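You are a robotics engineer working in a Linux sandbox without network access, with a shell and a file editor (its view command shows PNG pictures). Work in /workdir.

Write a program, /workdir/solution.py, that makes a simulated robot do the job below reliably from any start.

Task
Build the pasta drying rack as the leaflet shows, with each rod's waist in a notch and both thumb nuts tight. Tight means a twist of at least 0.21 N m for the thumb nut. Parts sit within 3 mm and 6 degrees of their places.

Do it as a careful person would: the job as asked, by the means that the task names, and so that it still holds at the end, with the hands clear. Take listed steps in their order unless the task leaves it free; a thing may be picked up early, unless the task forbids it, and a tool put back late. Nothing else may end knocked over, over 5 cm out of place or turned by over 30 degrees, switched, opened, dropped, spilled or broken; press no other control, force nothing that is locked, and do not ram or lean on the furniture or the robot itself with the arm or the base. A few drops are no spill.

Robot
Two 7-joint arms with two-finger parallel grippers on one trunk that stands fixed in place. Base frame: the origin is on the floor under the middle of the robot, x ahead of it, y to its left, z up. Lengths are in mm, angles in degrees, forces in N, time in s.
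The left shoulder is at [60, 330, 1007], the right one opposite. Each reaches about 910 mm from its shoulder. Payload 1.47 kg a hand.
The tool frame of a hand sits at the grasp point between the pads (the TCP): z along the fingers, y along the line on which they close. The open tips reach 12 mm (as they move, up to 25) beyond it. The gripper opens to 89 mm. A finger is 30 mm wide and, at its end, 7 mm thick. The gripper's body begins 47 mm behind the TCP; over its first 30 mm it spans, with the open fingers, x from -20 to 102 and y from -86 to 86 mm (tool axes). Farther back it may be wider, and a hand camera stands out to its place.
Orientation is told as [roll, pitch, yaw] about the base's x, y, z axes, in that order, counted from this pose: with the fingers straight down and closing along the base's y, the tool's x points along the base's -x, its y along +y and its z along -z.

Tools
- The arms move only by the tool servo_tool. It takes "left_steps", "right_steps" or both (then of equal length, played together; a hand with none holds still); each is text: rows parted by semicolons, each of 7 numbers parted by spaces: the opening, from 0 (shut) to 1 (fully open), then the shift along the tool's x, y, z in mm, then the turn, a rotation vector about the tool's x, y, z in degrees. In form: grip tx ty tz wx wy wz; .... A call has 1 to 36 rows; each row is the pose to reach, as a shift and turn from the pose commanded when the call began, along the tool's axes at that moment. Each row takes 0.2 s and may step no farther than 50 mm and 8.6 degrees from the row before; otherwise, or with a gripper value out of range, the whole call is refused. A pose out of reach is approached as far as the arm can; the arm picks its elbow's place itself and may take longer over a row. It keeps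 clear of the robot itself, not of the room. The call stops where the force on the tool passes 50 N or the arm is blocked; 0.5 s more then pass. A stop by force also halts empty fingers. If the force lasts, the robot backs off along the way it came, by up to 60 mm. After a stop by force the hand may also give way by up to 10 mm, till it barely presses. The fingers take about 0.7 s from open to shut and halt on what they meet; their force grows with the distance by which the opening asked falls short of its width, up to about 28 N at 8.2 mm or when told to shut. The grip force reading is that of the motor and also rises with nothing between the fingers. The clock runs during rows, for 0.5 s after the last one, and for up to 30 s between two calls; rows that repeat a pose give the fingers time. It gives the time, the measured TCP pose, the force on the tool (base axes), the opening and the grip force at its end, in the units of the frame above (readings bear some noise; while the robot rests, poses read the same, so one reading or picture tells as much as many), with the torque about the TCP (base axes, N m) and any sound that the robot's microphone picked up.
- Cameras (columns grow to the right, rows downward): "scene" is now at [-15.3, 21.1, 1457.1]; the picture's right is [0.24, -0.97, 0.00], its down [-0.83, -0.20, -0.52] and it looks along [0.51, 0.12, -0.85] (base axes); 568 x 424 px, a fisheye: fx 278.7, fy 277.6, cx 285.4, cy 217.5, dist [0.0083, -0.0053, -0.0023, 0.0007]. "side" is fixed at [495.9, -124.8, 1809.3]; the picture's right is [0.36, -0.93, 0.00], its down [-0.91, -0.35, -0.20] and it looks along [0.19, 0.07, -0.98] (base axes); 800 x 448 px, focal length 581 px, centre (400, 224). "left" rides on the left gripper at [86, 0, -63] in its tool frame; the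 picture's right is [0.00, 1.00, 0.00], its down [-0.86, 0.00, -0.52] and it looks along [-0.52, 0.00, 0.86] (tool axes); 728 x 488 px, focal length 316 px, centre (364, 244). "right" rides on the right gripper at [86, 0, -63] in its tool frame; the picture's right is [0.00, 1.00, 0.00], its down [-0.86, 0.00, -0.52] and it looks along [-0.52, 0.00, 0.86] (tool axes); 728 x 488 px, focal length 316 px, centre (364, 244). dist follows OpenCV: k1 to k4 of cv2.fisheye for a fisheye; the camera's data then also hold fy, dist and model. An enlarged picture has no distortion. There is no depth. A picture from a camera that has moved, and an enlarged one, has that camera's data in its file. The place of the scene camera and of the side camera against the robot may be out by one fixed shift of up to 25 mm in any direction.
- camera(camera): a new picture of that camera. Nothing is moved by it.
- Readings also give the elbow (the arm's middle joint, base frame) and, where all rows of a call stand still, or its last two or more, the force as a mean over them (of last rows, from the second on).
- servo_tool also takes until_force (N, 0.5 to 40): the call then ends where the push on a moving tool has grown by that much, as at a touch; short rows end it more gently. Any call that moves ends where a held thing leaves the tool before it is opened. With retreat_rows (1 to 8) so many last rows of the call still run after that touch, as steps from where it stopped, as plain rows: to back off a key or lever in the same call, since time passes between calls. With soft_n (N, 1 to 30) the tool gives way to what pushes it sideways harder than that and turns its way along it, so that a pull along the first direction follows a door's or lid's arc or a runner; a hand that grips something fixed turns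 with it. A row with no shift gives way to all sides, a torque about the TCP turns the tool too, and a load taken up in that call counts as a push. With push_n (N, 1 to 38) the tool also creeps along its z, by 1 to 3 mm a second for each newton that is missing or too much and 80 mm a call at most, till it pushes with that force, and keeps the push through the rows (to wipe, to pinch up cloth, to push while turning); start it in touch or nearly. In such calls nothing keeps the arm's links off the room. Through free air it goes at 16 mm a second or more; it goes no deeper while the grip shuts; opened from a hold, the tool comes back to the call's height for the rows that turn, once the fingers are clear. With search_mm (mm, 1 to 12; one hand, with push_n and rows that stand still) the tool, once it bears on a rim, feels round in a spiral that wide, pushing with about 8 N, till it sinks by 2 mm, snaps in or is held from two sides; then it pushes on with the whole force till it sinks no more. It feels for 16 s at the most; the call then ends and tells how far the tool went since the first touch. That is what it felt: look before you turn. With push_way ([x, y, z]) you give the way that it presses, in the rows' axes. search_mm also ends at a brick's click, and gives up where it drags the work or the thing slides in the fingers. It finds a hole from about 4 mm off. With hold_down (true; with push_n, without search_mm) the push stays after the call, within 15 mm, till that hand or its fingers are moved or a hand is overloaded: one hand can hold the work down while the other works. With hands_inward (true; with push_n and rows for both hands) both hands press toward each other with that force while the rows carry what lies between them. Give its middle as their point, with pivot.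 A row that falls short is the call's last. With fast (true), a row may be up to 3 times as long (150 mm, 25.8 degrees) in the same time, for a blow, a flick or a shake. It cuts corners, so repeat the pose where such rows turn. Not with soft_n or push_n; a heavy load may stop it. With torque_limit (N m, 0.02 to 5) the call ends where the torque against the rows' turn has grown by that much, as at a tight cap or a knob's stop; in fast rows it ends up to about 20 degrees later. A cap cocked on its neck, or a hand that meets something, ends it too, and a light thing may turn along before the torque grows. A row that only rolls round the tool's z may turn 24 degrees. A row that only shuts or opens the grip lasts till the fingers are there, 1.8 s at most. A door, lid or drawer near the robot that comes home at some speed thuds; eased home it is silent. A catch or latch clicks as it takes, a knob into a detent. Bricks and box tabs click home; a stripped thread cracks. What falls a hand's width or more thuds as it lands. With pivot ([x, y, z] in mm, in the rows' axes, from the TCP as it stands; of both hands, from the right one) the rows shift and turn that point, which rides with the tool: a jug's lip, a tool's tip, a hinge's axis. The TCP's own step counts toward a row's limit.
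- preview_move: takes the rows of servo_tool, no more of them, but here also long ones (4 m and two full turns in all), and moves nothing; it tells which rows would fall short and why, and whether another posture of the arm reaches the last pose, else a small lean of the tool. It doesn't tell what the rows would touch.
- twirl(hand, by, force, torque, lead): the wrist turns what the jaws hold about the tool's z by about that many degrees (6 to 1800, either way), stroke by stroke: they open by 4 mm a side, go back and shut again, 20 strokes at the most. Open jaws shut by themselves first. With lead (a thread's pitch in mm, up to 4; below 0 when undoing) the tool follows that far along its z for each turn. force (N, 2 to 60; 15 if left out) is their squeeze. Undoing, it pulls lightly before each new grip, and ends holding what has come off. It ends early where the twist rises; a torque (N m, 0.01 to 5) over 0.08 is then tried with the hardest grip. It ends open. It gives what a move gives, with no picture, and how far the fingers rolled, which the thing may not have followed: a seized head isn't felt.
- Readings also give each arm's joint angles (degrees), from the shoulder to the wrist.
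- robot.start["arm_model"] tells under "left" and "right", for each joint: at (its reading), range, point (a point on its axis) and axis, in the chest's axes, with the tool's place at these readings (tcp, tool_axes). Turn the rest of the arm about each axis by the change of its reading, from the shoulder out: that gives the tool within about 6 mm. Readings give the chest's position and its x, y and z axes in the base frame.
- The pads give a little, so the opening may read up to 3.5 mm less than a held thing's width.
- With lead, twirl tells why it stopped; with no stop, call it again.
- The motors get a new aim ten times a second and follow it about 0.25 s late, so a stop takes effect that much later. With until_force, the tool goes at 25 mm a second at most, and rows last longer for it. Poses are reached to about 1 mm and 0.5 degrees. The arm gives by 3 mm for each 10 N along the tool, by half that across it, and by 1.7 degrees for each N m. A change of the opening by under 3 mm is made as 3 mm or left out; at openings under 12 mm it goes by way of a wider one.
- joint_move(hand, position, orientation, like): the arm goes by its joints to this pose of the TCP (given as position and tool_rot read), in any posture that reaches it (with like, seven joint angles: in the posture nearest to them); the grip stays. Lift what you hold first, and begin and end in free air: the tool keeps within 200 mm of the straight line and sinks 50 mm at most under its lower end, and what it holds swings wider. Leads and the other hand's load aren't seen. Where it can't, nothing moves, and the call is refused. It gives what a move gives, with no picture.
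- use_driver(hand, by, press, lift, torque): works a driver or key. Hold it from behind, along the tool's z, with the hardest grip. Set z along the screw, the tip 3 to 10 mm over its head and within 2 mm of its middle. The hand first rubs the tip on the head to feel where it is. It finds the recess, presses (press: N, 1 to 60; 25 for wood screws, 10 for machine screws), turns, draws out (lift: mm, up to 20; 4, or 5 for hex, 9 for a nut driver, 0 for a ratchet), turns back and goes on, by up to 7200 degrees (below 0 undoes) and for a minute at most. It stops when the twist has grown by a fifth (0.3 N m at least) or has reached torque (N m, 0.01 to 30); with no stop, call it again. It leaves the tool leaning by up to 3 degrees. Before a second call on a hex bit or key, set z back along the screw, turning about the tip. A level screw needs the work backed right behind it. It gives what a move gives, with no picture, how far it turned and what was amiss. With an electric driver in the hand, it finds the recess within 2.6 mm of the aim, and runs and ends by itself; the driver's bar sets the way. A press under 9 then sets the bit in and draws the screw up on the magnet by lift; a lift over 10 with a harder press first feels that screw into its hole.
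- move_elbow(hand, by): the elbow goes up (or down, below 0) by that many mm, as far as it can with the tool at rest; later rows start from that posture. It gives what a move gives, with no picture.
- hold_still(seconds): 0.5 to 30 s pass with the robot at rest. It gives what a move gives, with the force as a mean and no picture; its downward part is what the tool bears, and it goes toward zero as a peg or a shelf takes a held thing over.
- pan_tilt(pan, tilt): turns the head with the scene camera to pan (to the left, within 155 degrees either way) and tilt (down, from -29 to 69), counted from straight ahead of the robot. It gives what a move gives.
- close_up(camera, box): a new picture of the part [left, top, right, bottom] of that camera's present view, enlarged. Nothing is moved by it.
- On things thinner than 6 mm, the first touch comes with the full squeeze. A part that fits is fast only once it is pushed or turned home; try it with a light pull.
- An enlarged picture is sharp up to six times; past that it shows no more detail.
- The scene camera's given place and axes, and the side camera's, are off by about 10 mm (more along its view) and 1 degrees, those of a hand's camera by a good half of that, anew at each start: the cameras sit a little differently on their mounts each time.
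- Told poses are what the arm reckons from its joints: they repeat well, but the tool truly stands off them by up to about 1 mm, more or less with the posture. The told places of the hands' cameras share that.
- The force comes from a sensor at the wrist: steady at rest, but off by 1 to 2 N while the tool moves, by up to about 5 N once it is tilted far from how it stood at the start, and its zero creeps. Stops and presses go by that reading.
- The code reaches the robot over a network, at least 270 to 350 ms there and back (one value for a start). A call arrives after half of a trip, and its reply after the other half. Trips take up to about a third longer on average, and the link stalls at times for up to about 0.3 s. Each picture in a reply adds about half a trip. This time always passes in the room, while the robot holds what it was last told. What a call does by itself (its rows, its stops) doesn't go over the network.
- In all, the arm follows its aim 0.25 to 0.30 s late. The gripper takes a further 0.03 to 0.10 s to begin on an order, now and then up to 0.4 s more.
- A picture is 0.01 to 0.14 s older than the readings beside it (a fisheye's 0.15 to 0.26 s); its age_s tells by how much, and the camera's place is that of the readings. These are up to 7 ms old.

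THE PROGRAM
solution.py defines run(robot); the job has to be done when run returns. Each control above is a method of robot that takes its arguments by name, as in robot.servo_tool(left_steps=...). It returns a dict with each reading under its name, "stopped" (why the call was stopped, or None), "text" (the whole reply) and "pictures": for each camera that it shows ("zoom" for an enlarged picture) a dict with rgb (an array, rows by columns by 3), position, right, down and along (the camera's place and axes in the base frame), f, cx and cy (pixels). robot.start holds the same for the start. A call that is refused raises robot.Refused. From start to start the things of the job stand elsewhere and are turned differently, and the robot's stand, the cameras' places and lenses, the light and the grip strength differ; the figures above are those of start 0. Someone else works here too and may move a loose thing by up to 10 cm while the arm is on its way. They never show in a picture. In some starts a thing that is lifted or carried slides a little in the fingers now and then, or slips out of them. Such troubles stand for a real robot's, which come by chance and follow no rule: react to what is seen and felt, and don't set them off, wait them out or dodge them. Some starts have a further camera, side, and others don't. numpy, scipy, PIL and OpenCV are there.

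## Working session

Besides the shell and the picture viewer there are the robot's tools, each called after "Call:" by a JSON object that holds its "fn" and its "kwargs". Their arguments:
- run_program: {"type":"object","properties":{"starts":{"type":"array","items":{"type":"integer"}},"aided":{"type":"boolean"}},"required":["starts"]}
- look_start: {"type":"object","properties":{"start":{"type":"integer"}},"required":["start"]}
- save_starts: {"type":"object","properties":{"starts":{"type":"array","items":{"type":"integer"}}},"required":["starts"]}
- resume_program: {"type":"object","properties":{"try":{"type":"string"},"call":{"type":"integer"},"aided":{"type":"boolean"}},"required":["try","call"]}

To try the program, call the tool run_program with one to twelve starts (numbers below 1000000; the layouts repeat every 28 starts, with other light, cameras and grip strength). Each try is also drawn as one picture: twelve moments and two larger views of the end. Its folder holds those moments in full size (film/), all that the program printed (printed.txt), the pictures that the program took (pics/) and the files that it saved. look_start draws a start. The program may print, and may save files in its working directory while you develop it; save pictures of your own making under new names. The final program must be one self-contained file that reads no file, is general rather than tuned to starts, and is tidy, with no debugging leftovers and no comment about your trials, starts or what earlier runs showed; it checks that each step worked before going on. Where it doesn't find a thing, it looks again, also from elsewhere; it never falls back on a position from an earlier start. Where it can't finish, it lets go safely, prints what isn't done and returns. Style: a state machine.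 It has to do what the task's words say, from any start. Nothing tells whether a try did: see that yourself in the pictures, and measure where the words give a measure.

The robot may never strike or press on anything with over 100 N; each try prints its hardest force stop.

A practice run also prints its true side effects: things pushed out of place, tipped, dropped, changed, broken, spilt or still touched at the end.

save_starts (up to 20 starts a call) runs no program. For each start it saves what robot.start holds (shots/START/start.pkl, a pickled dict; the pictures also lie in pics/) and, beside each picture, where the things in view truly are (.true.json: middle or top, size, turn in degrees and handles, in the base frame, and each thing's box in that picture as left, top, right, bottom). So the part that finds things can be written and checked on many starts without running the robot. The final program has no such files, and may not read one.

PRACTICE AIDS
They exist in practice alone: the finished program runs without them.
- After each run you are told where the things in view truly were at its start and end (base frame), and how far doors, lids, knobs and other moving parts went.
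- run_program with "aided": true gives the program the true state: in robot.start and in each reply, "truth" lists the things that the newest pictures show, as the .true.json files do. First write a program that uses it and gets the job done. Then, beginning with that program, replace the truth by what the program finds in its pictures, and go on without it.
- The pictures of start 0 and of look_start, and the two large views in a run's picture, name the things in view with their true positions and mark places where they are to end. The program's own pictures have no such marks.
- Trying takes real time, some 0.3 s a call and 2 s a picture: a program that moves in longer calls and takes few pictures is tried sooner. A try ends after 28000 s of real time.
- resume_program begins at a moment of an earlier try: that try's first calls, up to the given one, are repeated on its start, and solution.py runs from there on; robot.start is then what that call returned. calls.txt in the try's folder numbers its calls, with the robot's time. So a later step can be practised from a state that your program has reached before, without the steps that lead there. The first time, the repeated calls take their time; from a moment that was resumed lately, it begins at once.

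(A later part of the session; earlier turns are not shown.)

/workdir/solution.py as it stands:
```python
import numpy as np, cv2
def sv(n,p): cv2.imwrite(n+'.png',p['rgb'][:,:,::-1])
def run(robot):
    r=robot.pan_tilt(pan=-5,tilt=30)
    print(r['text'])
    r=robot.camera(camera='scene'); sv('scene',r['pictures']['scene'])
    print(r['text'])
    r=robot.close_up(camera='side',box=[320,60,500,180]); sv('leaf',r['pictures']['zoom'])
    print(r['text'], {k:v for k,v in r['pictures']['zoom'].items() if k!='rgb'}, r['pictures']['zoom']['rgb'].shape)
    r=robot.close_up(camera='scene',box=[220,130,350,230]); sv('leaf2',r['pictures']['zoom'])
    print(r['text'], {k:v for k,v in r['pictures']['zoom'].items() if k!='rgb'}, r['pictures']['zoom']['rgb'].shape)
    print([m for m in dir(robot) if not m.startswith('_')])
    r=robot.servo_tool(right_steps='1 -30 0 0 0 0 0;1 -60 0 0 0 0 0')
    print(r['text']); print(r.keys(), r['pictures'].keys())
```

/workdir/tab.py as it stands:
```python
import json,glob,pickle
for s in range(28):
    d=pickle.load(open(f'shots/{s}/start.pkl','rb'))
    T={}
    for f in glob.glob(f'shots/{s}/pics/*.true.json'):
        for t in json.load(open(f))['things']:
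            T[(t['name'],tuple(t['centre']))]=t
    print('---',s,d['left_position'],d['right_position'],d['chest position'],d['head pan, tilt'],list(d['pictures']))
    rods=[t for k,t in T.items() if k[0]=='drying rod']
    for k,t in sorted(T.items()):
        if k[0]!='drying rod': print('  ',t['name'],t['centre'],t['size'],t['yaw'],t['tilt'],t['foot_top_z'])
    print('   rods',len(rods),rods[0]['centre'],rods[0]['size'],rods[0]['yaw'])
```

Call:
{"fn": "run_program", "kwargs": {"starts": [4], "aided": true}}

```text
start 4: the program ran to its end; ended at 5 s after 5 calls; force stops 0; side effects: none; picture: runs/003_start4/film.png
truly, at the start (base frame, mm): pasta rack base middle [768.0, -174.0, 754.0], turned -94.0 degrees; square post middle [731.0, -482.0, 771.0], turned -88.0 degrees; square post middle [733.0, -532.0, 771.0], turned -88.0 degrees; notched beam middle [725.0, -370.0, 770.0], turned 2.0 degrees; clamp rail middle [727.0, -428.0, 766.0], turned 2.0 degrees; drying rod middle [707.0, 276.0, 768.0], turned -84.0 degrees; drying rod middle [710.0, 245.0, 768.0], turned -84.0 degrees; drying rod middle [713.0, 214.0, 768.0], turned -84.0 degrees; drying rod middle [716.0, 183.0, 768.0], turned -84.0 degrees; drying rod middle [719.0, 152.0, 768.0], turned -84.0 degrees; drying rod middle [722.0, 121.0, 768.0], turned -84.0 degrees; drying rod middle [725.0, 91.0, 768.0], turned -84.0 degrees; drying rod middle [728.0, 60.0, 768.0], turned -84.0 degrees; thumb nut middle [575.0, -250.0, 748.0], turned 145.0 degrees; thumb nut middle [627.0, -583.0, 760.0], turned -109.0 degrees; rack frame board middle [728.0, -474.0, 750.0], turned -88.0 degrees
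truly, at the end (base frame, mm): pasta rack base middle [768.0, -174.0, 754.0], turned -94.0 degrees; square post middle [731.0, -482.0, 771.0], turned -88.0 degrees; square post middle [733.0, -532.0, 771.0], turned -88.0 degrees; notched beam middle [725.0, -370.0, 770.0], turned 2.0 degrees; clamp rail middle [727.0, -428.0, 766.0], turned 2.0 degrees; drying rod middle [707.0, 276.0, 768.0], turned -84.0 degrees; drying rod middle [710.0, 245.0, 768.0], turned -84.0 degrees; drying rod middle [713.0, 214.0, 768.0], turned -84.0 degrees; drying rod middle [716.0, 183.0, 768.0], turned -84.0 degrees; drying rod middle [719.0, 152.0, 768.0], turned -84.0 degrees; drying rod middle [722.0, 121.0, 768.0], turned -84.0 degrees; drying rod middle [725.0, 91.0, 768.0], turned -84.0 degrees; drying rod middle [728.0, 60.0, 768.0], turned -84.0 degrees; thumb nut middle [575.0, -250.0, 748.0], turned 145.0 degrees; thumb nut middle [627.0, -583.0, 760.0], turned -109.0 degrees; rack frame board middle [728.0, -474.0, 750.0], turned -88.0 degrees
]
left_force: [0.1, -0.1, -0.2]
left_ft_torque: [0.01, 0.01, 0.0]
left_gripper_width: 88.7
left_finger_force: 0.0
left_joint angles: [-26.9, 7.6, -13.7, 98.3, 1.8, 74.4, 139.0]
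left_elbow: [133.9, 380.9, 1291.0]
right_position: [576.0, -259.1, 998.7]
right_tool_rot: [0.0, 0.0, -0.1]
right_force: [-0.3, -0.1, -0.2]
right_ft_torque: [0.02, -0.04, 0.0]
right_gripper_width: 88.7
right_finger_force: 0.1
right_joint angles: [-58.8, 37.9, 87.1, 98.7, -38.3, 81.4, -145.6]
right_elbow: [199.1, -458.0, 1237.0]
chest position: [0.2, 0.1, 1006.9]
chest axes: [[1.0, 0.0, 0.0], [0.0, 1.0, 0.0], [0.0, 0.0, 1.0]]
head pan, tilt: [-5.1, 30.0]
taken
3.73 times; it has an f, cx and cy of its own {'position': array([ 218.6, -162.3, 2272.6]), 'right': array([ 0.0545, -0.9985,  0.    ]), 'down': array([-0.9414, -0.0514, -0.3334]), 'along': array([ 0.3329,  0.0182, -0.9428]), 'f': 2297.6, 'cx': 362.7, 'cy': 612.3, 'age_s': 0.109} (448, 800, 3)
4.15 times; it has an f, cx and cy of its own {'position': array([  22.8,  -11. , 1511.7]), 'right': array([-0.0884, -0.9961,  0.    ]), 'down': array([-0.4973,  0.0441, -0.8665]), 'along': array([ 0.8631, -0.0766, -0.4992]), 'f': 1155.9, 'cx': 285.4, 'cy': 449.3, 'age_s': 0.217} (568, 568, 3)
['Refused', 'start']
time_s: 4.6
left_position: [457.3, 659.4, 1026.0]
left_tool_rot: [0.0, 0.1, 0.0]
left_force: [-0.1, 0.0, -0.1]
left_ft_torque: [0.01, -0.02, 0.0]
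left_gripper_width: 88.7
left_finger_force: 0.1
left_joint angles: [-26.9, 7.5, -13.7, 98.4, 1.8, 74.4, 139.0]
left_elbow: [133.9, 380.9, 1291.0]
right_position: [636.3, -259.3, 998.8]
right_tool_rot: [0.1, 0.1, -0.1]
right_force: [0.0, -0.3, 0.3]
right_ft_torque: [0.04, -0.02, 0.0]
right_gripper_width: 88.7
right_finger_force: 0.1
right_joint angles: [-42.4, 43.4, 75.5, 81.7, -41.7, 86.3, -148.6]
right_elbow: [250.1, -435.1, 1211.0]
right joints allow a turn about the tool's z of: [340.0, -30.0]
chest position: [0.2, 0.1, 1006.9]
chest axes: [[1.0, 0.0, 0.0], [0.0, 1.0, 0.0], [0.0, 0.0, 1.0]]
head pan, tilt: [-5.1, 29.9]
dict_keys(['stopped', 'text', 'time_s', 'left_position', 'left_tool_rot', 'left_force', 'left_ft_torque', 'left_gripper_width', 'left_finger_force', 'left_joint angles', 'left_elbow', 'right_position', 'right_tool_rot', 'right_force', 'right_ft_torque', 'right_gripper_width', 'right_finger_force', 'right_joint angles', 'right_elbow', "right joints allow a turn about the tool's z of", 'chest position', 'chest axes', 'head pan, tilt', 'truth', 'pictures']) dict_keys([])
```

```bash
cd /workdir && ls -R runs/003_start4 | head -40; cat runs/003_start4/calls.txt
```

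```text
runs/003_start4:
calls.txt
film
film.png
leaf.png
leaf2.png
pics
printed.txt
scene.png
solution.py

runs/003_start4/film:
00_0s.png
01_0s.png
02_0s.png
03_2s.png
04_2s.png
05_2s.png
06_2s.png
07_2s.png
08_2s.png
09_5s.png
10_5s.png
11_5s.png

runs/003_start4/pics:
000_left.json
000_left.png
000_right.json
000_right.png
000_scene.json
000_scene.png
000_side.json
000_side.png
002_scene.json
002_scene.png
003_zoom.json
003_zoom.png
004_zoom.json
004_zoom.png
1 1.5 s pan_tilt
2 1.9 s camera
3 2.5 s close_up
4 3.1 s close_up
5 4.6 s servo_tool
```

View /workdir/runs/003_start4/leaf.png

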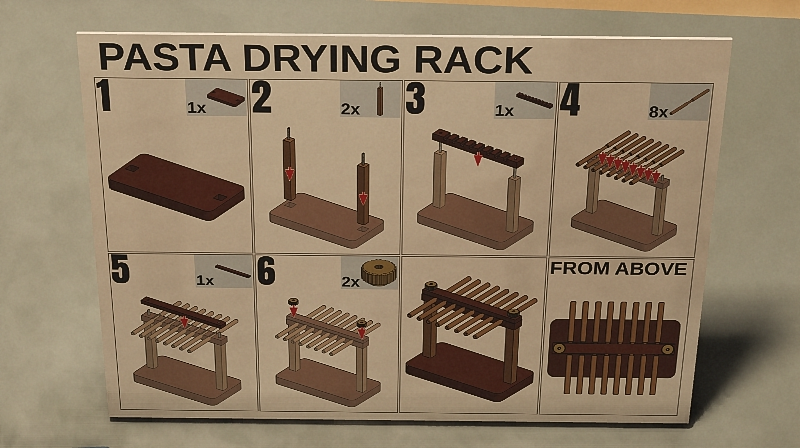

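View /workdir/runs/003_start4/film.png

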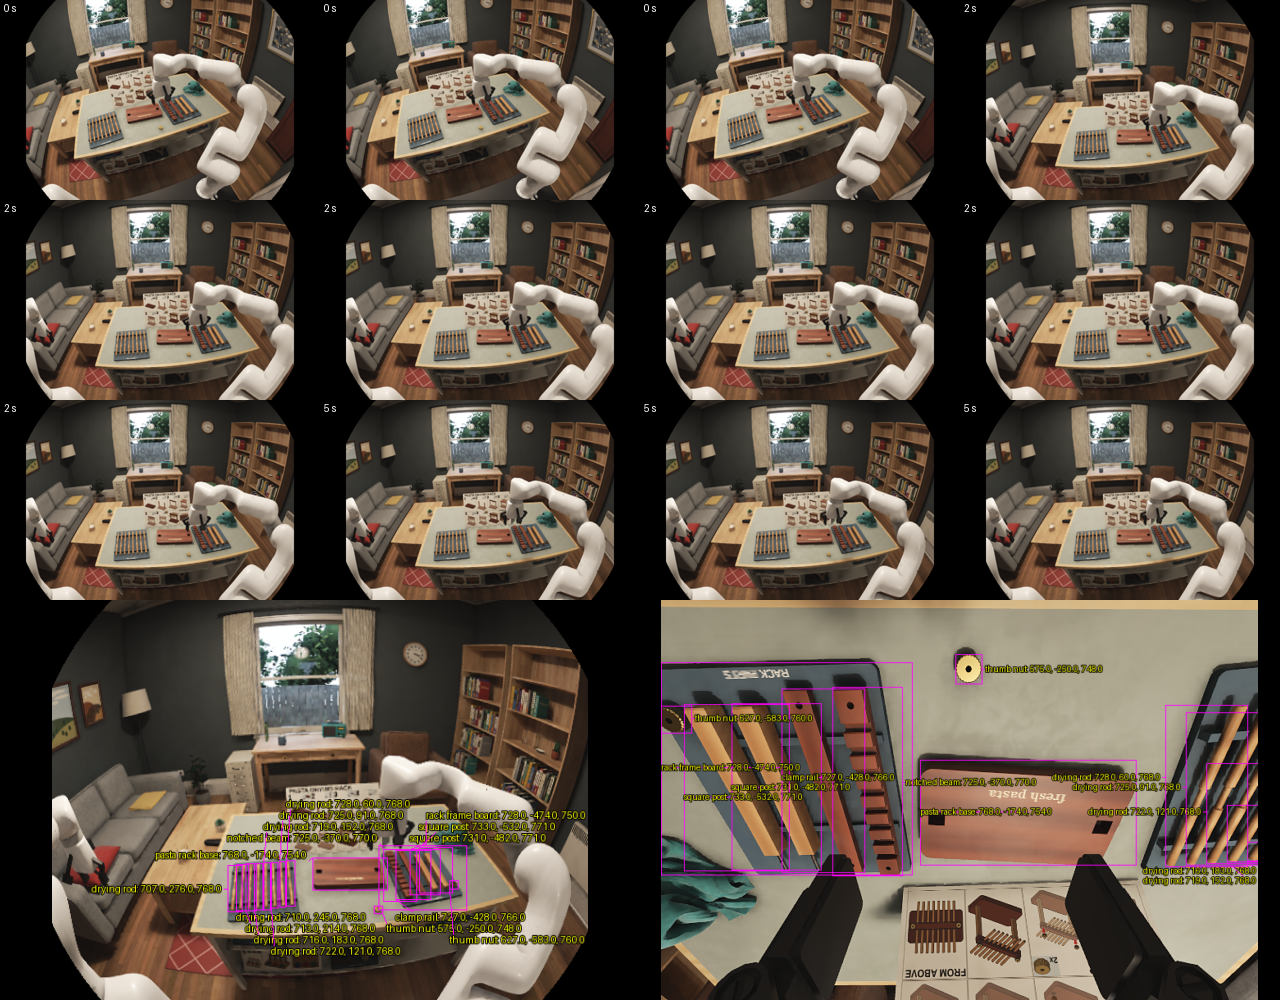

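```bash
cd /workdir && mkdir -p src && cat > src/x_lib.py <<'E'
import numpy as np, cv2, pickle, os, time
from scipy.spatial.transform import Rotation as Rot
from scipy.optimize import least_squares
R0=np.diag([-1.,1.,-1.])
def rot(axis,deg):
    a=np.asarray(axis,float); return Rot.from_rotvec(a/np.linalg.norm(a)*np.radians(deg)).as_matrix()
X,Y,Z=np.eye(3)
def from_rpy(r): return Rot.from_euler('xyz',r,degrees=True).as_matrix()@R0
def to_rpy(R): return Rot.from_matrix(R@R0).as_euler('xyz',degrees=True)
def tool(yaw=0,lean=0,az=None):
    """camera on far side at yaw 0; lean outward about azimuth az"""
    az=yaw if az is None else az
    return rot(rot(Z,az)@Y,-lean)@rot(Z,yaw+180)@R0
class Kin:
    def __init__(s,m,chest):
        s.at=np.array(m['at']);s.rng=np.array(m['range']);s.pt=np.array(m['point'])+chest;s.ax=np.array(m['axis']);s.ax/=np.linalg.norm(s.ax,axis=1)[:,None]
        s.tcp=np.array(m['tcp'])+chest; s.R=Rot.from_matrix(np.array(m['tool_axes']).T).as_matrix()
    def fk(s,q):
        R=np.eye(3);t=np.zeros(3);pts=[];axs=[]
        Rs=Rot.from_rotvec(s.ax*np.radians(q-s.at)[:,None]).as_matrix()
        for i in range(7):
            pts.append(R@s.pt[i]+t);axs.append(R@s.ax[i])
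            t=t+R@(s.pt[i]-Rs[i]@s.pt[i]);R=R@Rs[i]
        return R@s.tcp+t,R@s.R,np.array(pts),np.array(axs)
    def ik(s,p,R,q0,w=0.02):
        def f(q):
            a,b,_,_=s.fk(q)
            return np.r_[a-p,Rot.from_matrix(b@R.T).as_rotvec()*300,w*(q-q0)*np.array([1,.2,2,.2,1,.2,.2])]
        r=least_squares(f,np.clip(q0,s.rng[:,0]+3,s.rng[:,1]-3),bounds=(s.rng[:,0]+2,s.rng[:,1]-2))
        return r.x,np.linalg.norm(r.fun[:6])
class Rig:
    def __init__(s,robot):
        s.r=robot;s.last=robot.start;s.grip={'left':1.,'right':1.};s.n=0
        if 'arm_model' in robot.start:
            s.kin={h:Kin(robot.start['arm_model'][h],np.array([0,0,1007.])) for h in s.grip}
        s.log=[]
    def call(s,name,**k):
        r=getattr(s.r,name)(**k);s.n+=1
        if 'left_position' in r: s.last=r
        return r
    def pose(s,h): return np.array(s.last[h+'_position']),from_rpy(s.last[h+'_tool_rot'])
    def jm(s,h,p,R,like=(0,30,0,100,0,70,0)):
        q,e=s.kin[h].ik(np.array(p,float),R,np.array(like,float))
        print('jm',h,p,np.round(q),round(e,2))
        r=s.call('joint_move',hand=h,position=[float(v) for v in p],orientation=[float(v) for v in to_rpy(R)],like=[float(v) for v in q])
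        print('   ->',r[h+'_position'],r[h+'_tool_rot'],r[h+'_joint angles'],r['stopped'],r['time_s']);return r
    def move(s,h,p=None,R=None,grip=None,step=40,astep=8,hold=0,**k):
        p0,Ra=s.pose(h);p=p0 if p is None else np.array(p,float);R=Ra if R is None else R
        if grip is not None:s.grip[h]=grip
        d=Ra.T@(p-p0);w=np.degrees(Rot.from_matrix(Ra.T@R).as_rotvec())
        n=int(max(1,np.ceil(np.linalg.norm(d)/step),np.ceil(np.linalg.norm(w)/astep)))
        rows=[np.r_[s.grip[h],d*i/n,w*i/n] for i in range(1,n+1)]; rows+=[rows[-1]]*hold
        r=s.call('servo_tool',**{h+'_steps':';'.join(' '.join('%.3f'%v for v in x) for x in rows)},**k)
        print('mv',h,np.round(p,1),'->',r[h+'_position'],r[h+'_tool_rot'],'F',r[h+'_force'],'w',r[h+'_gripper_width'],r[h+'_finger_force'],r[h+'_joint angles'],r['stopped'],r['time_s']);return r
    def shot(s,cam,name,box=None):
        r=s.call('camera',camera=cam) if box is None else s.call('close_up',camera=cam,box=[int(v) for v in box])
        p=r['pictures'][cam if box is None else 'zoom']
        cv2.imwrite(name+'.png',p['rgb'][:,:,::-1])
        pickle.dump(dict(pic=p,cam=cam,read={k:v for k,v in s.last.items() if k!='pictures'},truth=r.get('truth')),open(name+'.pkl','wb'))
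        return p
def proj(p,P):
    d=np.array(P,float)-p['position'];z=d@p['along']
    return np.stack([p['cx']+p['f']*(d@p['right'])/z,p['cy']+p['f']*(d@p['down'])/z],-1)
E
cat > src/e1.py <<'E'
def run(robot):
    g=Rig(robot)
    print(os.getcwd(), os.path.exists('/workdir/tab.py'))
    def look(h,name,T,dist,yaw,pitch,zs=(),jm=False):
        # camera looks at T; pitch 0 = straight down
        R=tool(yaw,31.1+pitch); al=R@np.array([-.517,0,.856]); c=np.array(T)-al*dist
        p=c-R@np.array([86,0,-63.])
        if jm: g.jm(h,p,R)
        else: g.move(h,p,R)
        pic=g.shot(h,name)
        for i,(P,w) in enumerate(zs):
            u=proj(pic,P); g.shot(h,f'{name}_z{i}',[u[0]-w,u[1]-w*.67,u[0]+w,u[1]+w*.67])
    look('right','frame',[705,-340,770],330,0,0,jm=True)
    look('right','beam',[705,-260,770],230,0,0,[([705,-246,780],70),([820,-275,775],70),([590,-275,775],70)])
    look('right','post',[780,-383,770],200,0,0,[([810,-383,771],70),([700,-493,750],50)])
    look('right','post2',[620,-383,770],220,0,25,[([590,-383,771],70)])
    look('right','beamside',[705,-246,770],220,60,30,[([705,-246,780],90)])
    look('right','base',[762,-130,768],230,0,0,[([760,-164,768],45)])
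    look('right','base2',[760,-164,768],230,20,20,[([760,-164,768],45)])
    look('right','nut',[740,-500,750],220,-20,25,[([776,-511,750],40),([696,-493,750],40)])
    look('left','rods',[690,261,768],330,0,0,[([690,261,768],70)],jm=True)
    look('left','rods2',[690,261,768],250,0,25,[([600,250,768],90)])
    r=g.call('pan_tilt',pan=-8,tilt=45)
    g.shot('scene','scene')
    print(r['text'])
    r=g.call('camera',camera='left');print(r.keys(),r['text'])
E
cat src/x_lib.py src/e1.py > solution.py
python3 - <<'E'
import sys; sys.path.insert(0,'src')
from x_lib import *
d=pickle.load(open('shots/0/start.pkl','rb'))
for h in ('left','right'):
    k=Kin(d['arm_model'][h],np.array([0,0,1007.]))
    y=330 if h=='left' else -330
    print(k.fk(k.at)[0]); print(k.fk(np.zeros(7)))
    for z in (760,990):
      for x in (600,700,740,760,780,800):
        q,e=k.ik(np.array([x,y,z]),tool(0),np.array([0,30,0,100,0,70,0.]));print(h,x,z,q.round(),round(e,1))
E
```

```text
[ 460.5  267.  1042.1]
(array([ -40.96026004,  329.90002072, 1889.29684032]), array([[-9.99999983e-01,  1.81263885e-04,  3.17556561e-05],
       [-1.81264946e-04, -9.99999983e-01, -3.34131891e-05],
       [ 3.17495990e-05, -3.34189447e-05,  9.99999999e-01]]), array([[  60.        ,  330.        , 1007.        ],
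       [  60.        ,  330.        , 1007.        ],
       [  59.95578897,  329.98732349, 1299.99156623],
       [ 112.49537591,  329.95131219, 1300.01408413],
       [  35.09034442,  329.96382887, 1642.52148689],
       [  35.09034442,  329.96382887, 1642.52148689],
       [ -40.92493704,  329.90499826, 1739.49681118]]), array([[ 0.00000000e+00,  0.00000000e+00, -1.00000000e+00],
       [ 7.47455811e-05,  9.99999997e-01,  0.00000000e+00],
       [-1.97925096e-05,  4.89198334e-05, -9.99999999e-01],
       [ 7.96106718e-06,  9.99999999e-01,  5.13597570e-05],
       [-1.35140165e-04,  5.58010006e-05, -9.99999989e-01],
       [-1.09188410e-04,  9.99999993e-01,  5.19959553e-05],
       [-3.17556380e-05,  3.33131891e-05, -9.99999999e-01]]))
left 600 760 [ -0.  31.   0. 112.   0.  37.  -0.] 0.0
left 700 760 [-0. 47.  0. 82.  0. 50. -0.] 0.0
left 740 760 [-0. 56.  0. 66.  0. 58. -0.] 0.0
left 760 760 [-0. 63.  0. 55.  0. 63. -0.] 0.0
left 780 760 [-0. 72.  0. 37.  0. 71. -0.] 0.0
left 800 760 [ 0. 80. -0. 23.  0. 76. -0.] 11.7
left 600 990 [-0. 13. -0. 97.  0. 70. -0.] 0.0
left 700 990 [-0. 36.  0. 63.  0. 81. -0.] 0.0
left 740 990 [-0. 53.  0. 33.  0. 93. -0.] 0.0
left 760 990 [ 0. 60. -0. 23.  0. 96. -0.] 12.2
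left 780 990 [ 0. 60. -0. 23.  0. 94. -0.] 26.4
left 800 990 [ 0. 61. -0. 23.  0. 91. -0.] 40.7
[ 428.5 -175.3 1077.2]
(array([ -40.95424709, -329.9863889 , 1889.20271732]), array([[-9.99999978e-01,  2.10685198e-04,  1.47598876e-05],
       [-2.10685371e-04, -9.99999978e-01, -1.17766594e-05],
       [ 1.47574061e-05, -1.17797688e-05,  1.00000000e+00]]), array([[  60.        , -330.        , 1007.        ],
       [  60.        , -330.        , 1007.        ],
       [  59.98351511, -329.9998702 , 1299.99122807],
       [ 112.47663196, -330.04682192, 1299.96935098],
       [  34.98900145, -330.00248181, 1642.41427378],
       [  34.98900145, -330.00248181, 1642.41427378],
       [ -41.03175804, -329.98445297, 1739.40243698]]), array([[ 0.00000000e+00,  0.00000000e+00,  1.00000000e+00],
       [-1.24801375e-05,  1.00000000e+00,  0.00000000e+00],
       [-4.80617264e-05, -6.28071632e-06,  9.99999999e-01],
       [-3.46367202e-05,  9.99999999e-01, -3.23398503e-05],
       [-6.77023735e-05,  1.39180197e-05,  9.99999998e-01],
       [-2.05418427e-04,  9.99999977e-01, -5.76733973e-05],
       [ 1.47600456e-05, -1.25266579e-05,  1.00000000e+00]]))
right 600 760 [ -0.  31.  -0. 112.  -0.  37.  -0.] 0.0
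right 700 760 [-0. 47. -0. 82. -0. 50. -0.] 0.0
right 740 760 [-0. 57. -0. 66. -0. 58. -0.] 0.0
right 760 760 [-0. 63. -0. 55. -0. 63. -0.] 0.0
right 780 760 [-0. 72. -0. 37. -0. 71. -0.] 0.0
right 800 760 [ 0. 80. -0. 23.  0. 76. -0.] 11.9
right 600 990 [-0. 13. -0. 97. -0. 70. -0.] 0.0
right 700 990 [-0. 36. -0. 63. -0. 81. -0.] 0.0
right 740 990 [-0. 54. -0. 33. -0. 93. -0.] 0.0
right 760 990 [ 0. 60. -0. 23.  0. 96. -0.] 12.3
right 780 990 [ 0. 60. -0. 23.  0. 94. -0.] 26.6
right 800 990 [ 0. 61. -0. 23.  0. 91. -0.] 40.9
```

Call:
{"fn": "run_program", "kwargs": {"starts": [0], "aided": true}}

```text
start 0: the program ran to its end; ended at 40 s after 36 calls; force stops 0; side effects: none; picture: runs/004_start0/film.png
truly, at the start (base frame, mm): pasta rack base middle [762.0, -49.0, 754.0], turned -91.0 degrees; square post middle [707.0, -358.0, 771.0], turned -90.0 degrees; square post middle [707.0, -408.0, 771.0], turned -90.0 degrees; notched beam middle [705.0, -246.0, 770.0], turned 0.0 degrees; clamp rail middle [705.0, -304.0, 766.0], turned 0.0 degrees; drying rod middle [675.0, 369.0, 768.0], turned -82.0 degrees; drying rod middle [679.0, 338.0, 768.0], turned -82.0 degrees; drying rod middle [683.0, 308.0, 768.0], turned -82.0 degrees; drying rod middle [688.0, 277.0, 768.0], turned -82.0 degrees; drying rod middle [692.0, 246.0, 768.0], turned -82.0 degrees; drying rod middle [696.0, 215.0, 768.0], turned -82.0 degrees; drying rod middle [700.0, 185.0, 768.0], turned -82.0 degrees; drying rod middle [704.0, 154.0, 768.0], turned -82.0 degrees; thumb nut middle [696.0, -493.0, 753.0], turned -1.0 degrees; thumb nut middle [776.0, -511.0, 748.0], turned 28.0 degrees; rack rod board middle [690.0, 261.0, 754.0], turned -82.0 degrees
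truly, at the end (base frame, mm): pasta rack base middle [762.0, -49.0, 754.0], turned -91.0 degrees; square post middle [707.0, -358.0, 771.0], turned -90.0 degrees; square post middle [707.0, -408.0, 771.0], turned -90.0 degrees; notched beam middle [705.0, -246.0, 770.0], turned 0.0 degrees; clamp rail middle [705.0, -304.0, 766.0], turned 0.0 degrees; drying rod middle [675.0, 369.0, 768.0], turned -82.0 degrees; drying rod middle [679.0, 338.0, 768.0], turned -82.0 degrees; drying rod middle [683.0, 308.0, 768.0], turned -82.0 degrees; drying rod middle [688.0, 277.0, 768.0], turned -82.0 degrees; drying rod middle [692.0, 246.0, 768.0], turned -82.0 degrees; drying rod middle [696.0, 215.0, 768.0], turned -82.0 degrees; drying rod middle [700.0, 185.0, 768.0], turned -82.0 degrees; drying rod middle [704.0, 154.0, 768.0], turned -82.0 degrees; thumb nut middle [696.0, -493.0, 753.0], turned -1.0 degrees; thumb nut middle [776.0, -511.0, 748.0], turned 28.0 degrees; rack frame board middle [705.0, -350.0, 750.0], turned -90.0 degrees
tart0 True
jm right [ 664.08002301 -340.         1001.63738468] [ -1.   6.  -0. 117.   1.  26.  -2.] 0.0
   -> [664.2, -340.4, 1001.9] [0.0, 31.1, 179.8] [2.0, 5.8, -3.1, 116.8, 1.7, 26.4, -2.1] None 3.7
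mv right [ 664.  -260.   901.6] -> [663.9, -259.4, 901.1] [0.1, 31.0, -179.7] F [0.0, -0.4, -0.2] w 88.7 0.1 [11.4, 15.5, -5.1, 122.1, -10.5, 11.8, 16.3] None 6.1
mv right [ 739.  -383.   871.6] -> [738.4, -383.0, 871.9] [-0.2, 31.2, 179.8] F [0.0, -0.4, 0.1] w 88.7 0.1 [-9.9, 30.3, 5.7, 105.3, 0.8, 13.5, -6.4] None 9.9
mv right [ 531.5 -383.   862.9] -> [531.2, -383.0, 863.5] [0.0, 56.1, 179.8] F [0.0, -0.6, -0.3] w 88.7 0.1 [-36.3, 17.0, 24.6, 160.8, -8.1, -51.2, -7.7] None 13.4
mv right [ 656.8 -329.4  854.9] -> [657.0, -330.1, 853.6] [-0.4, 61.0, -120.0] F [0.1, -0.4, -0.6] w 88.7 0.1 [-32.6, 60.8, 14.5, 72.3, -120.9, -60.4, 56.9] None 16.7
mv right [ 721.  -130.   899.6] -> [718.6, -134.9, 899.2] [-0.5, 32.4, -178.1] F [-0.2, -0.1, -0.1] w 88.7 0.2 [37.2, 63.7, -57.9, 46.4, -128.2, -55.4, 176.6] None 20.5
mv right [ 681.5 -192.6  877.7] -> [682.3, -192.3, 877.0] [0.3, 51.0, -160.0] F [-0.4, -0.2, -0.5] w 88.7 0.1 [-28.9, 33.8, 38.3, 105.5, -142.8, 2.3, 117.5] None 24.2
mv right [ 656.8 -469.7  842.9] -> [656.6, -469.0, 842.8] [-0.4, 55.9, 159.6] F [-0.6, -0.4, -0.3] w 88.7 0.1 [-52.3, 29.9, 39.7, 119.0, -147.2, 24.5, 136.1] None 27.8
jm left [649.08002301 261.         999.63738468] [  6.   4.   1. 119.  -9.  26.  14.] 0.0
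   -> [649.4, 261.1, 999.4] [0.0, 31.1, -179.9] [7.9, 4.0, -0.7, 119.2, -8.6, 26.2, 14.1] None 33.5
mv left [588.8 261.  888.1] -> [588.0, 260.6, 888.5] [0.0, 56.2, 179.7] F [0.3, -2.3, -2.4] w 88.7 0.1 [6.3, 6.0, 0.9, 132.8, -158.4, 15.8, 162.9] None 36.7
time_s: 39.2
left_position: [588.2, 260.7, 888.5]
left_tool_rot: [-0.2, 56.2, 179.6]
left_force: [0.4, -2.2, -2.2]
left_ft_torque: [0.18, -0.25, 0.27]
left_gripper_width: 88.7
left_finger_force: 0.0
left_joint angles: [6.4, 6.0, 0.8, 132.8, -157.9, 15.9, 162.4]
left_elbow: [141.9, 320.2, 1293.1]
right_position: [656.3, -469.4, 842.5]
right_tool_rot: [-0.4, 55.9, 159.7]
right_force: [-0.2, -0.5, -0.1]
right_ft_torque: [0.03, -0.03, 0.07]
right_gripper_width: 88.7
right_finger_force: 0.0
right_joint angles: [-52.3, 29.9, 39.7, 119.1, -147.3, 24.5, 136.1]
right_elbow: [196.8, -453.1, 1240.9]
chest position: [-0.2, 0.1, 1007.0]
chest axes: [[1.0, 0.0, 0.0], [0.0, 1.0, 0.0], [0.0, 0.0, 1.0]]
head pan, tilt: [-7.9, 45.1]
dict_keys(['stopped', 'text', 'taken', 'truth', 'pictures']) taken
```

```bash
cd /workdir && cat > mont.py <<'E'
import sys,cv2,numpy as np
# mont.py out cols width files...
out,cols,w=sys.argv[1],int(sys.argv[2]),int(sys.argv[3])
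ims=[]
for f in sys.argv[4:]:
    im=cv2.imread(f); im=cv2.resize(im,(w,int(round(im.shape[0]*w/im.shape[1]))),interpolation=cv2.INTER_AREA if im.shape[1]>w else cv2.INTER_CUBIC)
    cv2.putText(im,'/'.join(f.split('/')[-2:])[-34:],(5,16),0,.5,(0,255,255),1); ims.append(im)
h=max(i.shape[0] for i in ims)
ims=[np.vstack([i,np.zeros((h-i.shape[0],w,3),np.uint8)]) for i in ims]
while len(ims)%cols: ims.append(ims[0]*0)
cv2.imwrite(out,np.vstack([np.hstack(ims[i:i+cols]) for i in range(0,len(ims),cols)]))
E
cd runs/004_start0 && python3 ../../mont.py ../../v/a.png 2 728 frame.png beam.png beam_z0.png beam_z1.png post_z0.png post2_z0.png && python3 ../../mont.py ../../v/b.png 2 728 beamside_z0.png base_z0.png base2_z0.png nut_z0.png nut_z1.png post_z1.png && python3 ../../mont.py ../../v/c.png 2 728 rods.png rods_z0.png rods2.png rods2_z0.png
```

```text
(no output)
```

View /workdir/v/a.png

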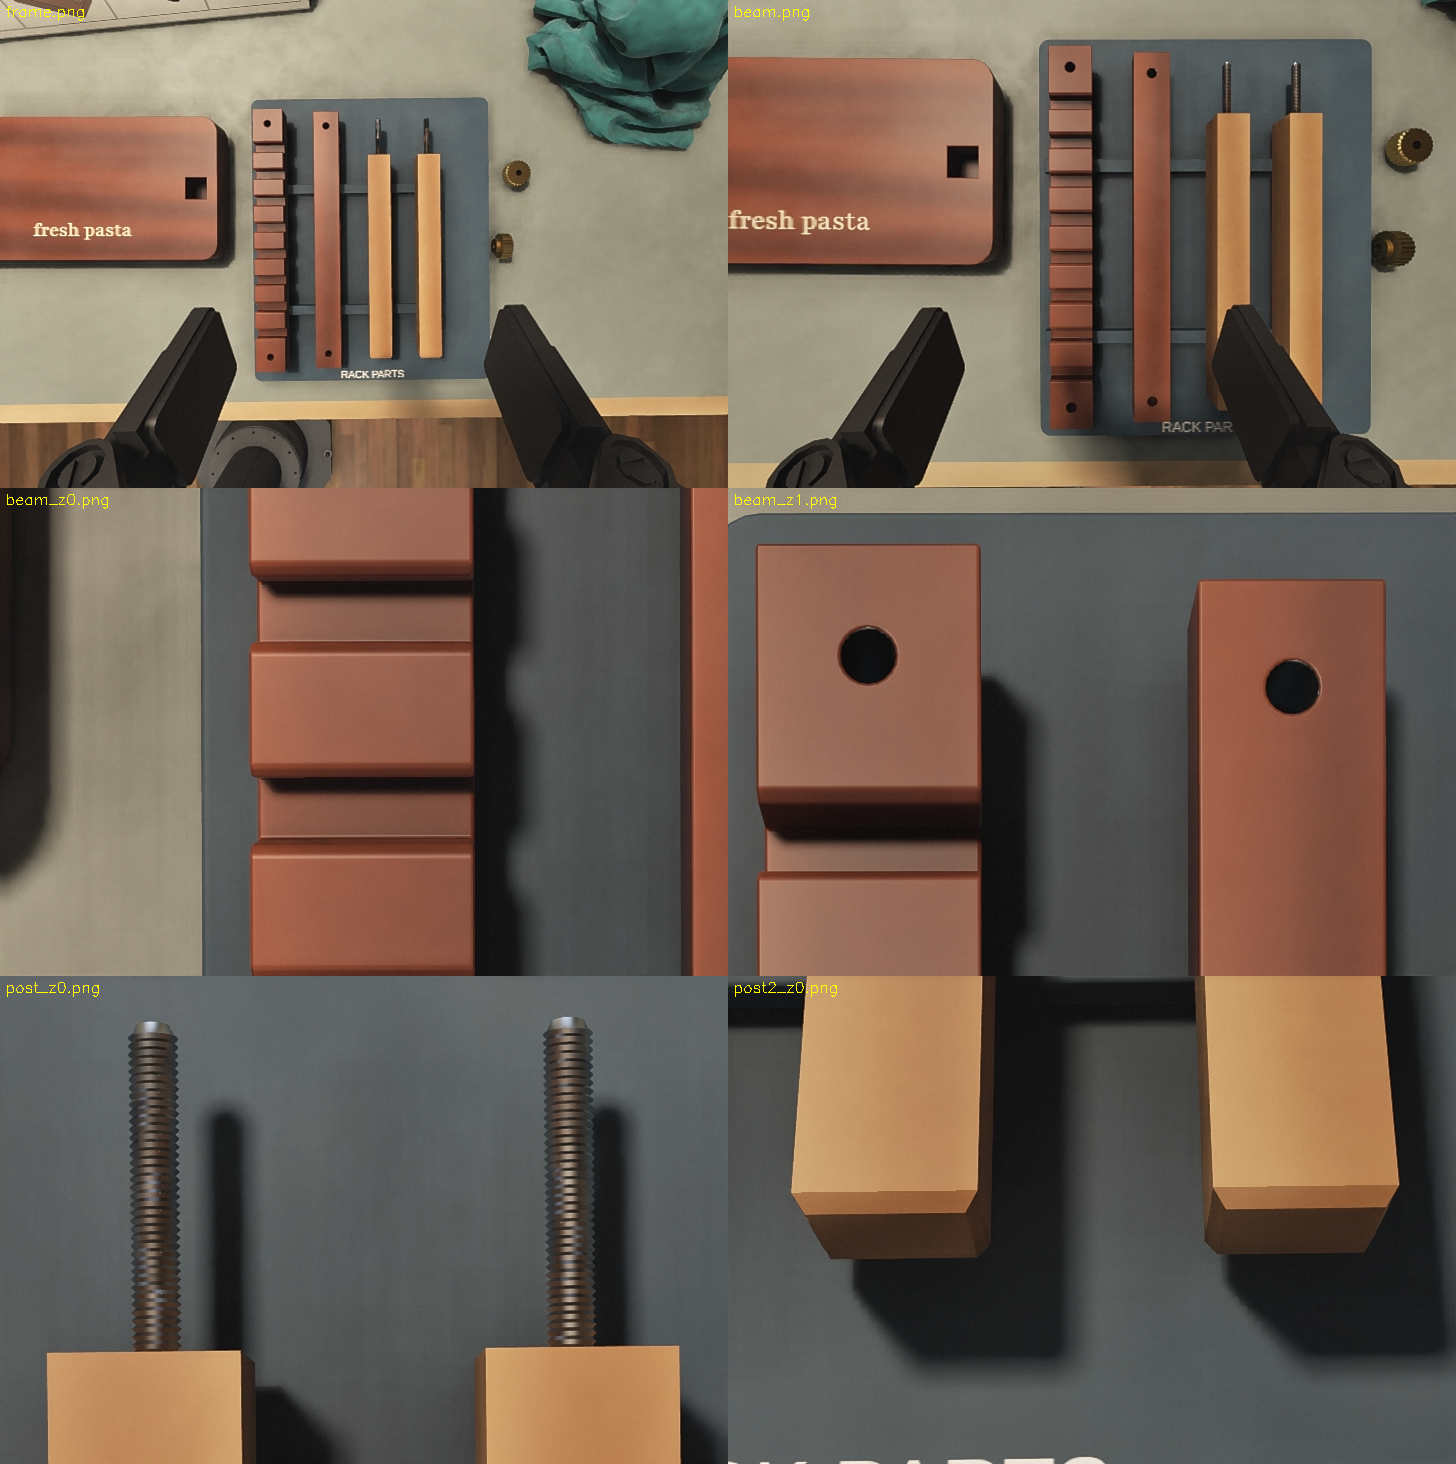

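View /workdir/v/b.png

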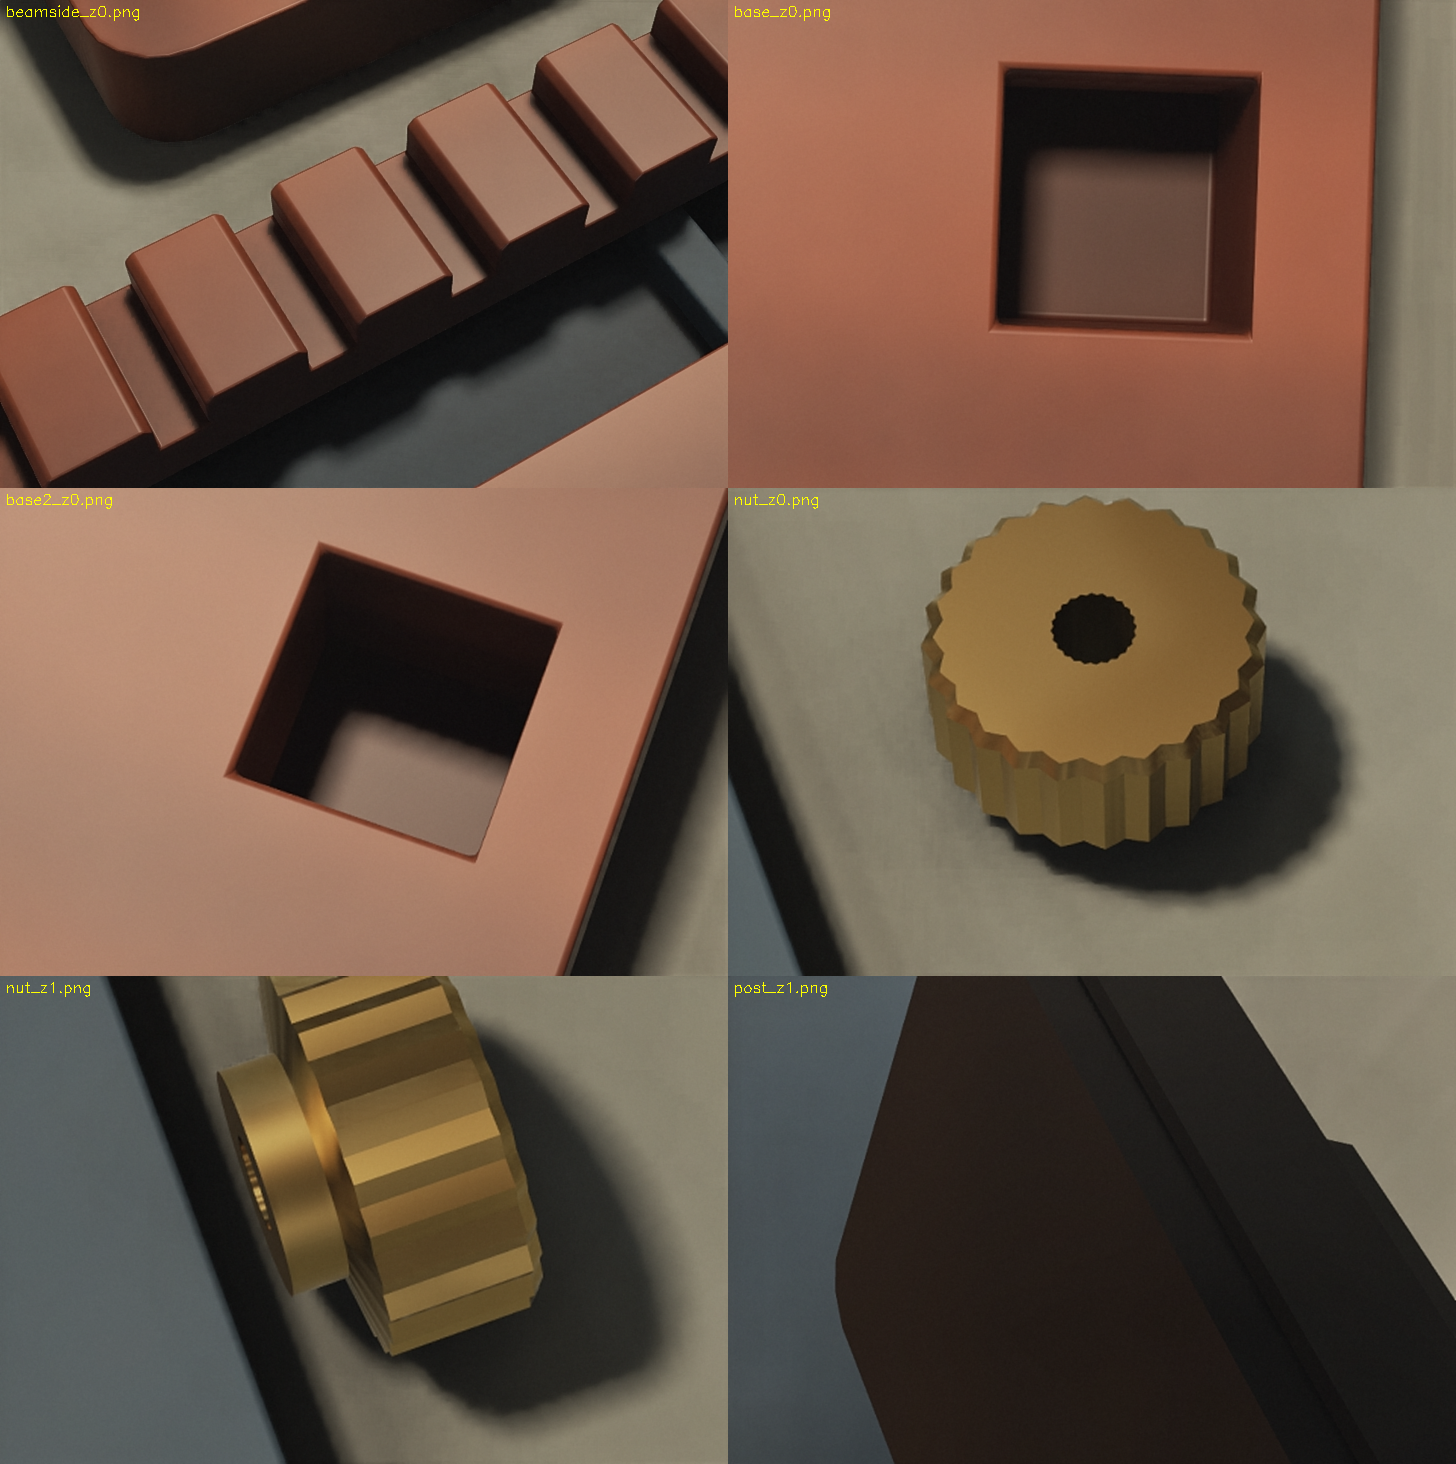

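View /workdir/v/c.png

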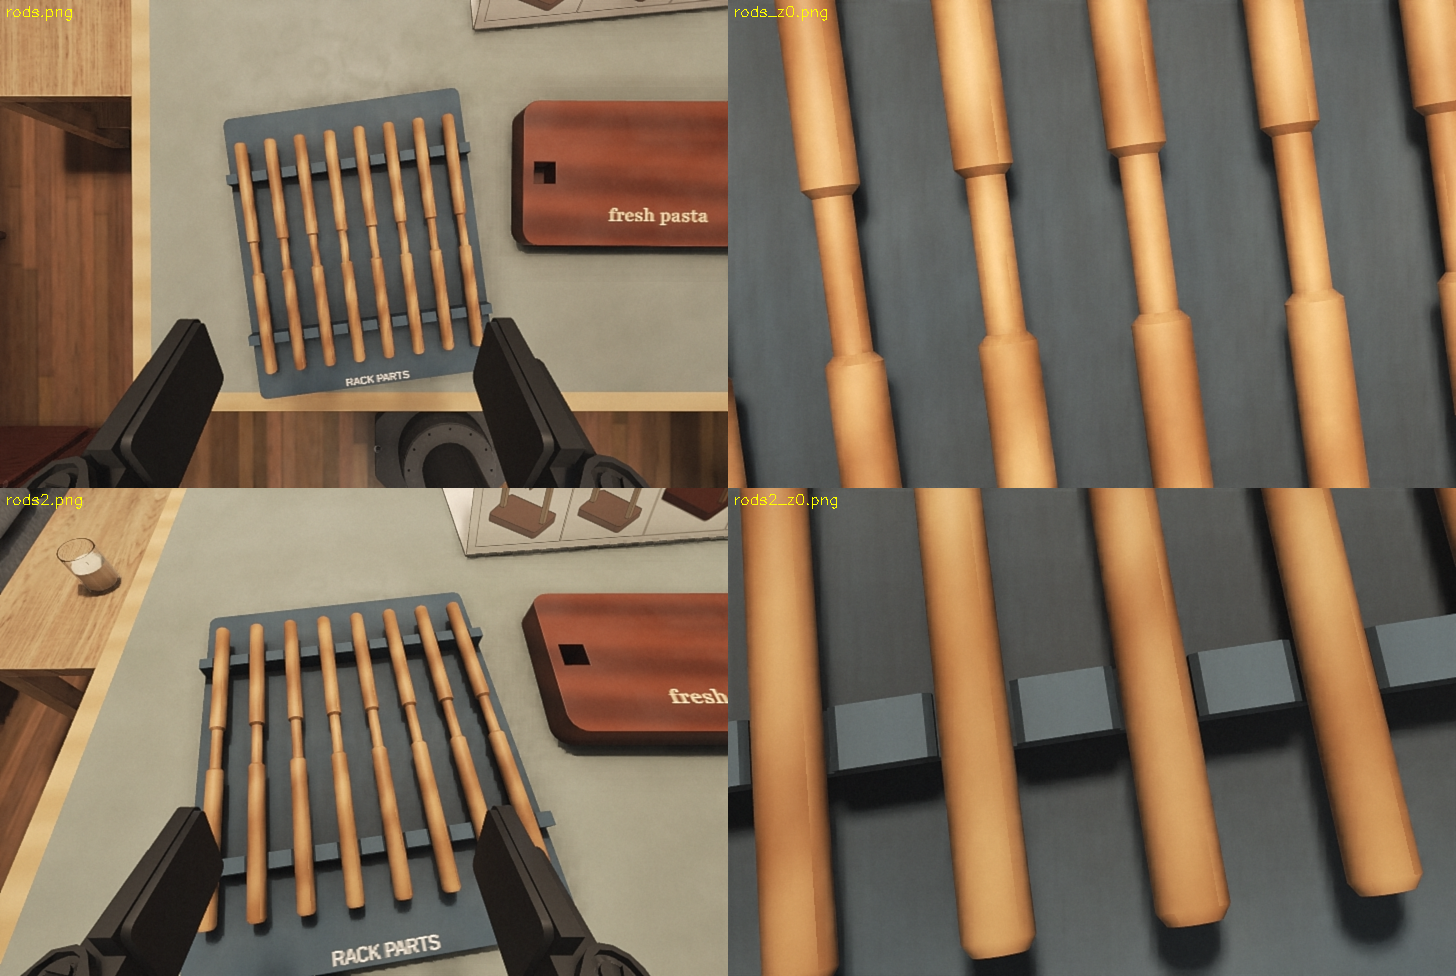

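```bash
cd /workdir
cat > src/e2.py <<'E'
def th(g,name):
    return [t for t in g.last['truth'] if t['name']==name] if isinstance(g.last['truth'],list) else [t for t in g.last['truth']['things'] if t['name']==name]
def show(g,*names):
    r=g.call('camera',camera='side');T=r['truth'];T=T if isinstance(T,list) else T['things']
    for t in T:
        if t['name'] in names: print('   T',t['name'],t['centre'],t['yaw'],t['tilt'],t['foot_top_z'])
    return T
def run(robot):
    g=Rig(robot)
    def look(h,name,T,dist,yaw,pitch,zs=(),jm=True):
        R=tool(yaw,31.1+pitch); al=R@np.array([-.517,0,.856]); c=np.array(T)-al*dist
        p=c-R@np.array([86,0,-63.])
        if jm: g.jm(h,p,R)
        else: g.move(h,p,R)
        pic=g.shot(h,name)
        for i,(P,w) in enumerate(zs):
            u=proj(pic,P); g.shot(h,f'{name}_z{i}',[u[0]-w,u[1]-w*.67,u[0]+w,u[1]+w*.67])
    g.call('pan_tilt',pan=-8,tilt=50)
    h='right'
    # gripper pictures
    g.jm(h,[600,-150,950],tool(0,0))
    look('left','grip_a',[600,-150,1000],330,-90,80)
    g.move(h,grip=0.13,hold=4); g.shot('left','grip_b'); g.shot('right','own_b')
    g.jm(h,[600,-150,950],tool(-90,0)); g.shot('left','grip_c')
    g.move(h,grip=1,hold=4); g.shot('left','grip_d')
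    g.jm('left',[450,350,1050],tool(0,0))
    R=tool(0,42); 
    edge=np.array([837,-49,768.])
    tcp=edge-R@np.array([-15,0,-2.])   # finger lower side touches edge 14 from tip
    g.jm(h,tcp+[12,0,50],R)
    g.move(h,tcp+[12,0,0],R,until_force=5)
    g.shot(h,'hook')
    for i in range(4):
        g.move(h,tcp-[37*(i+1),0,0],R,step=8)
        show(g,'pasta rack base')
    g.move(h,tcp-[138,0,-60],R)
    T=show(g,'pasta rack base')
    b=[t for t in T if t['name']=='pasta rack base'][0]
    print(g.n)
    g.jm(h,[690,-358,830],tool(0,0))
    g.move(h,grip=.45,hold=3)
    g.move(h,[690,-358,783],tool(0,0));g.move(h,[690,-358,783],tool(0,0))
    g.shot(h,'postpre')
    g.move(h,grip=0,hold=4)
    g.shot(h,'postgrip')
    g.move(h,[690,-358,930],tool(0,0))
    show(g,'square post')
    g.jm(h,[615,-167,930],tool(0,90))
    g.shot(h,'postup')
    show(g,'square post');print(g.n)
E
cat src/x_lib.py src/e2.py > solution.py
```

```text
(no output)
```

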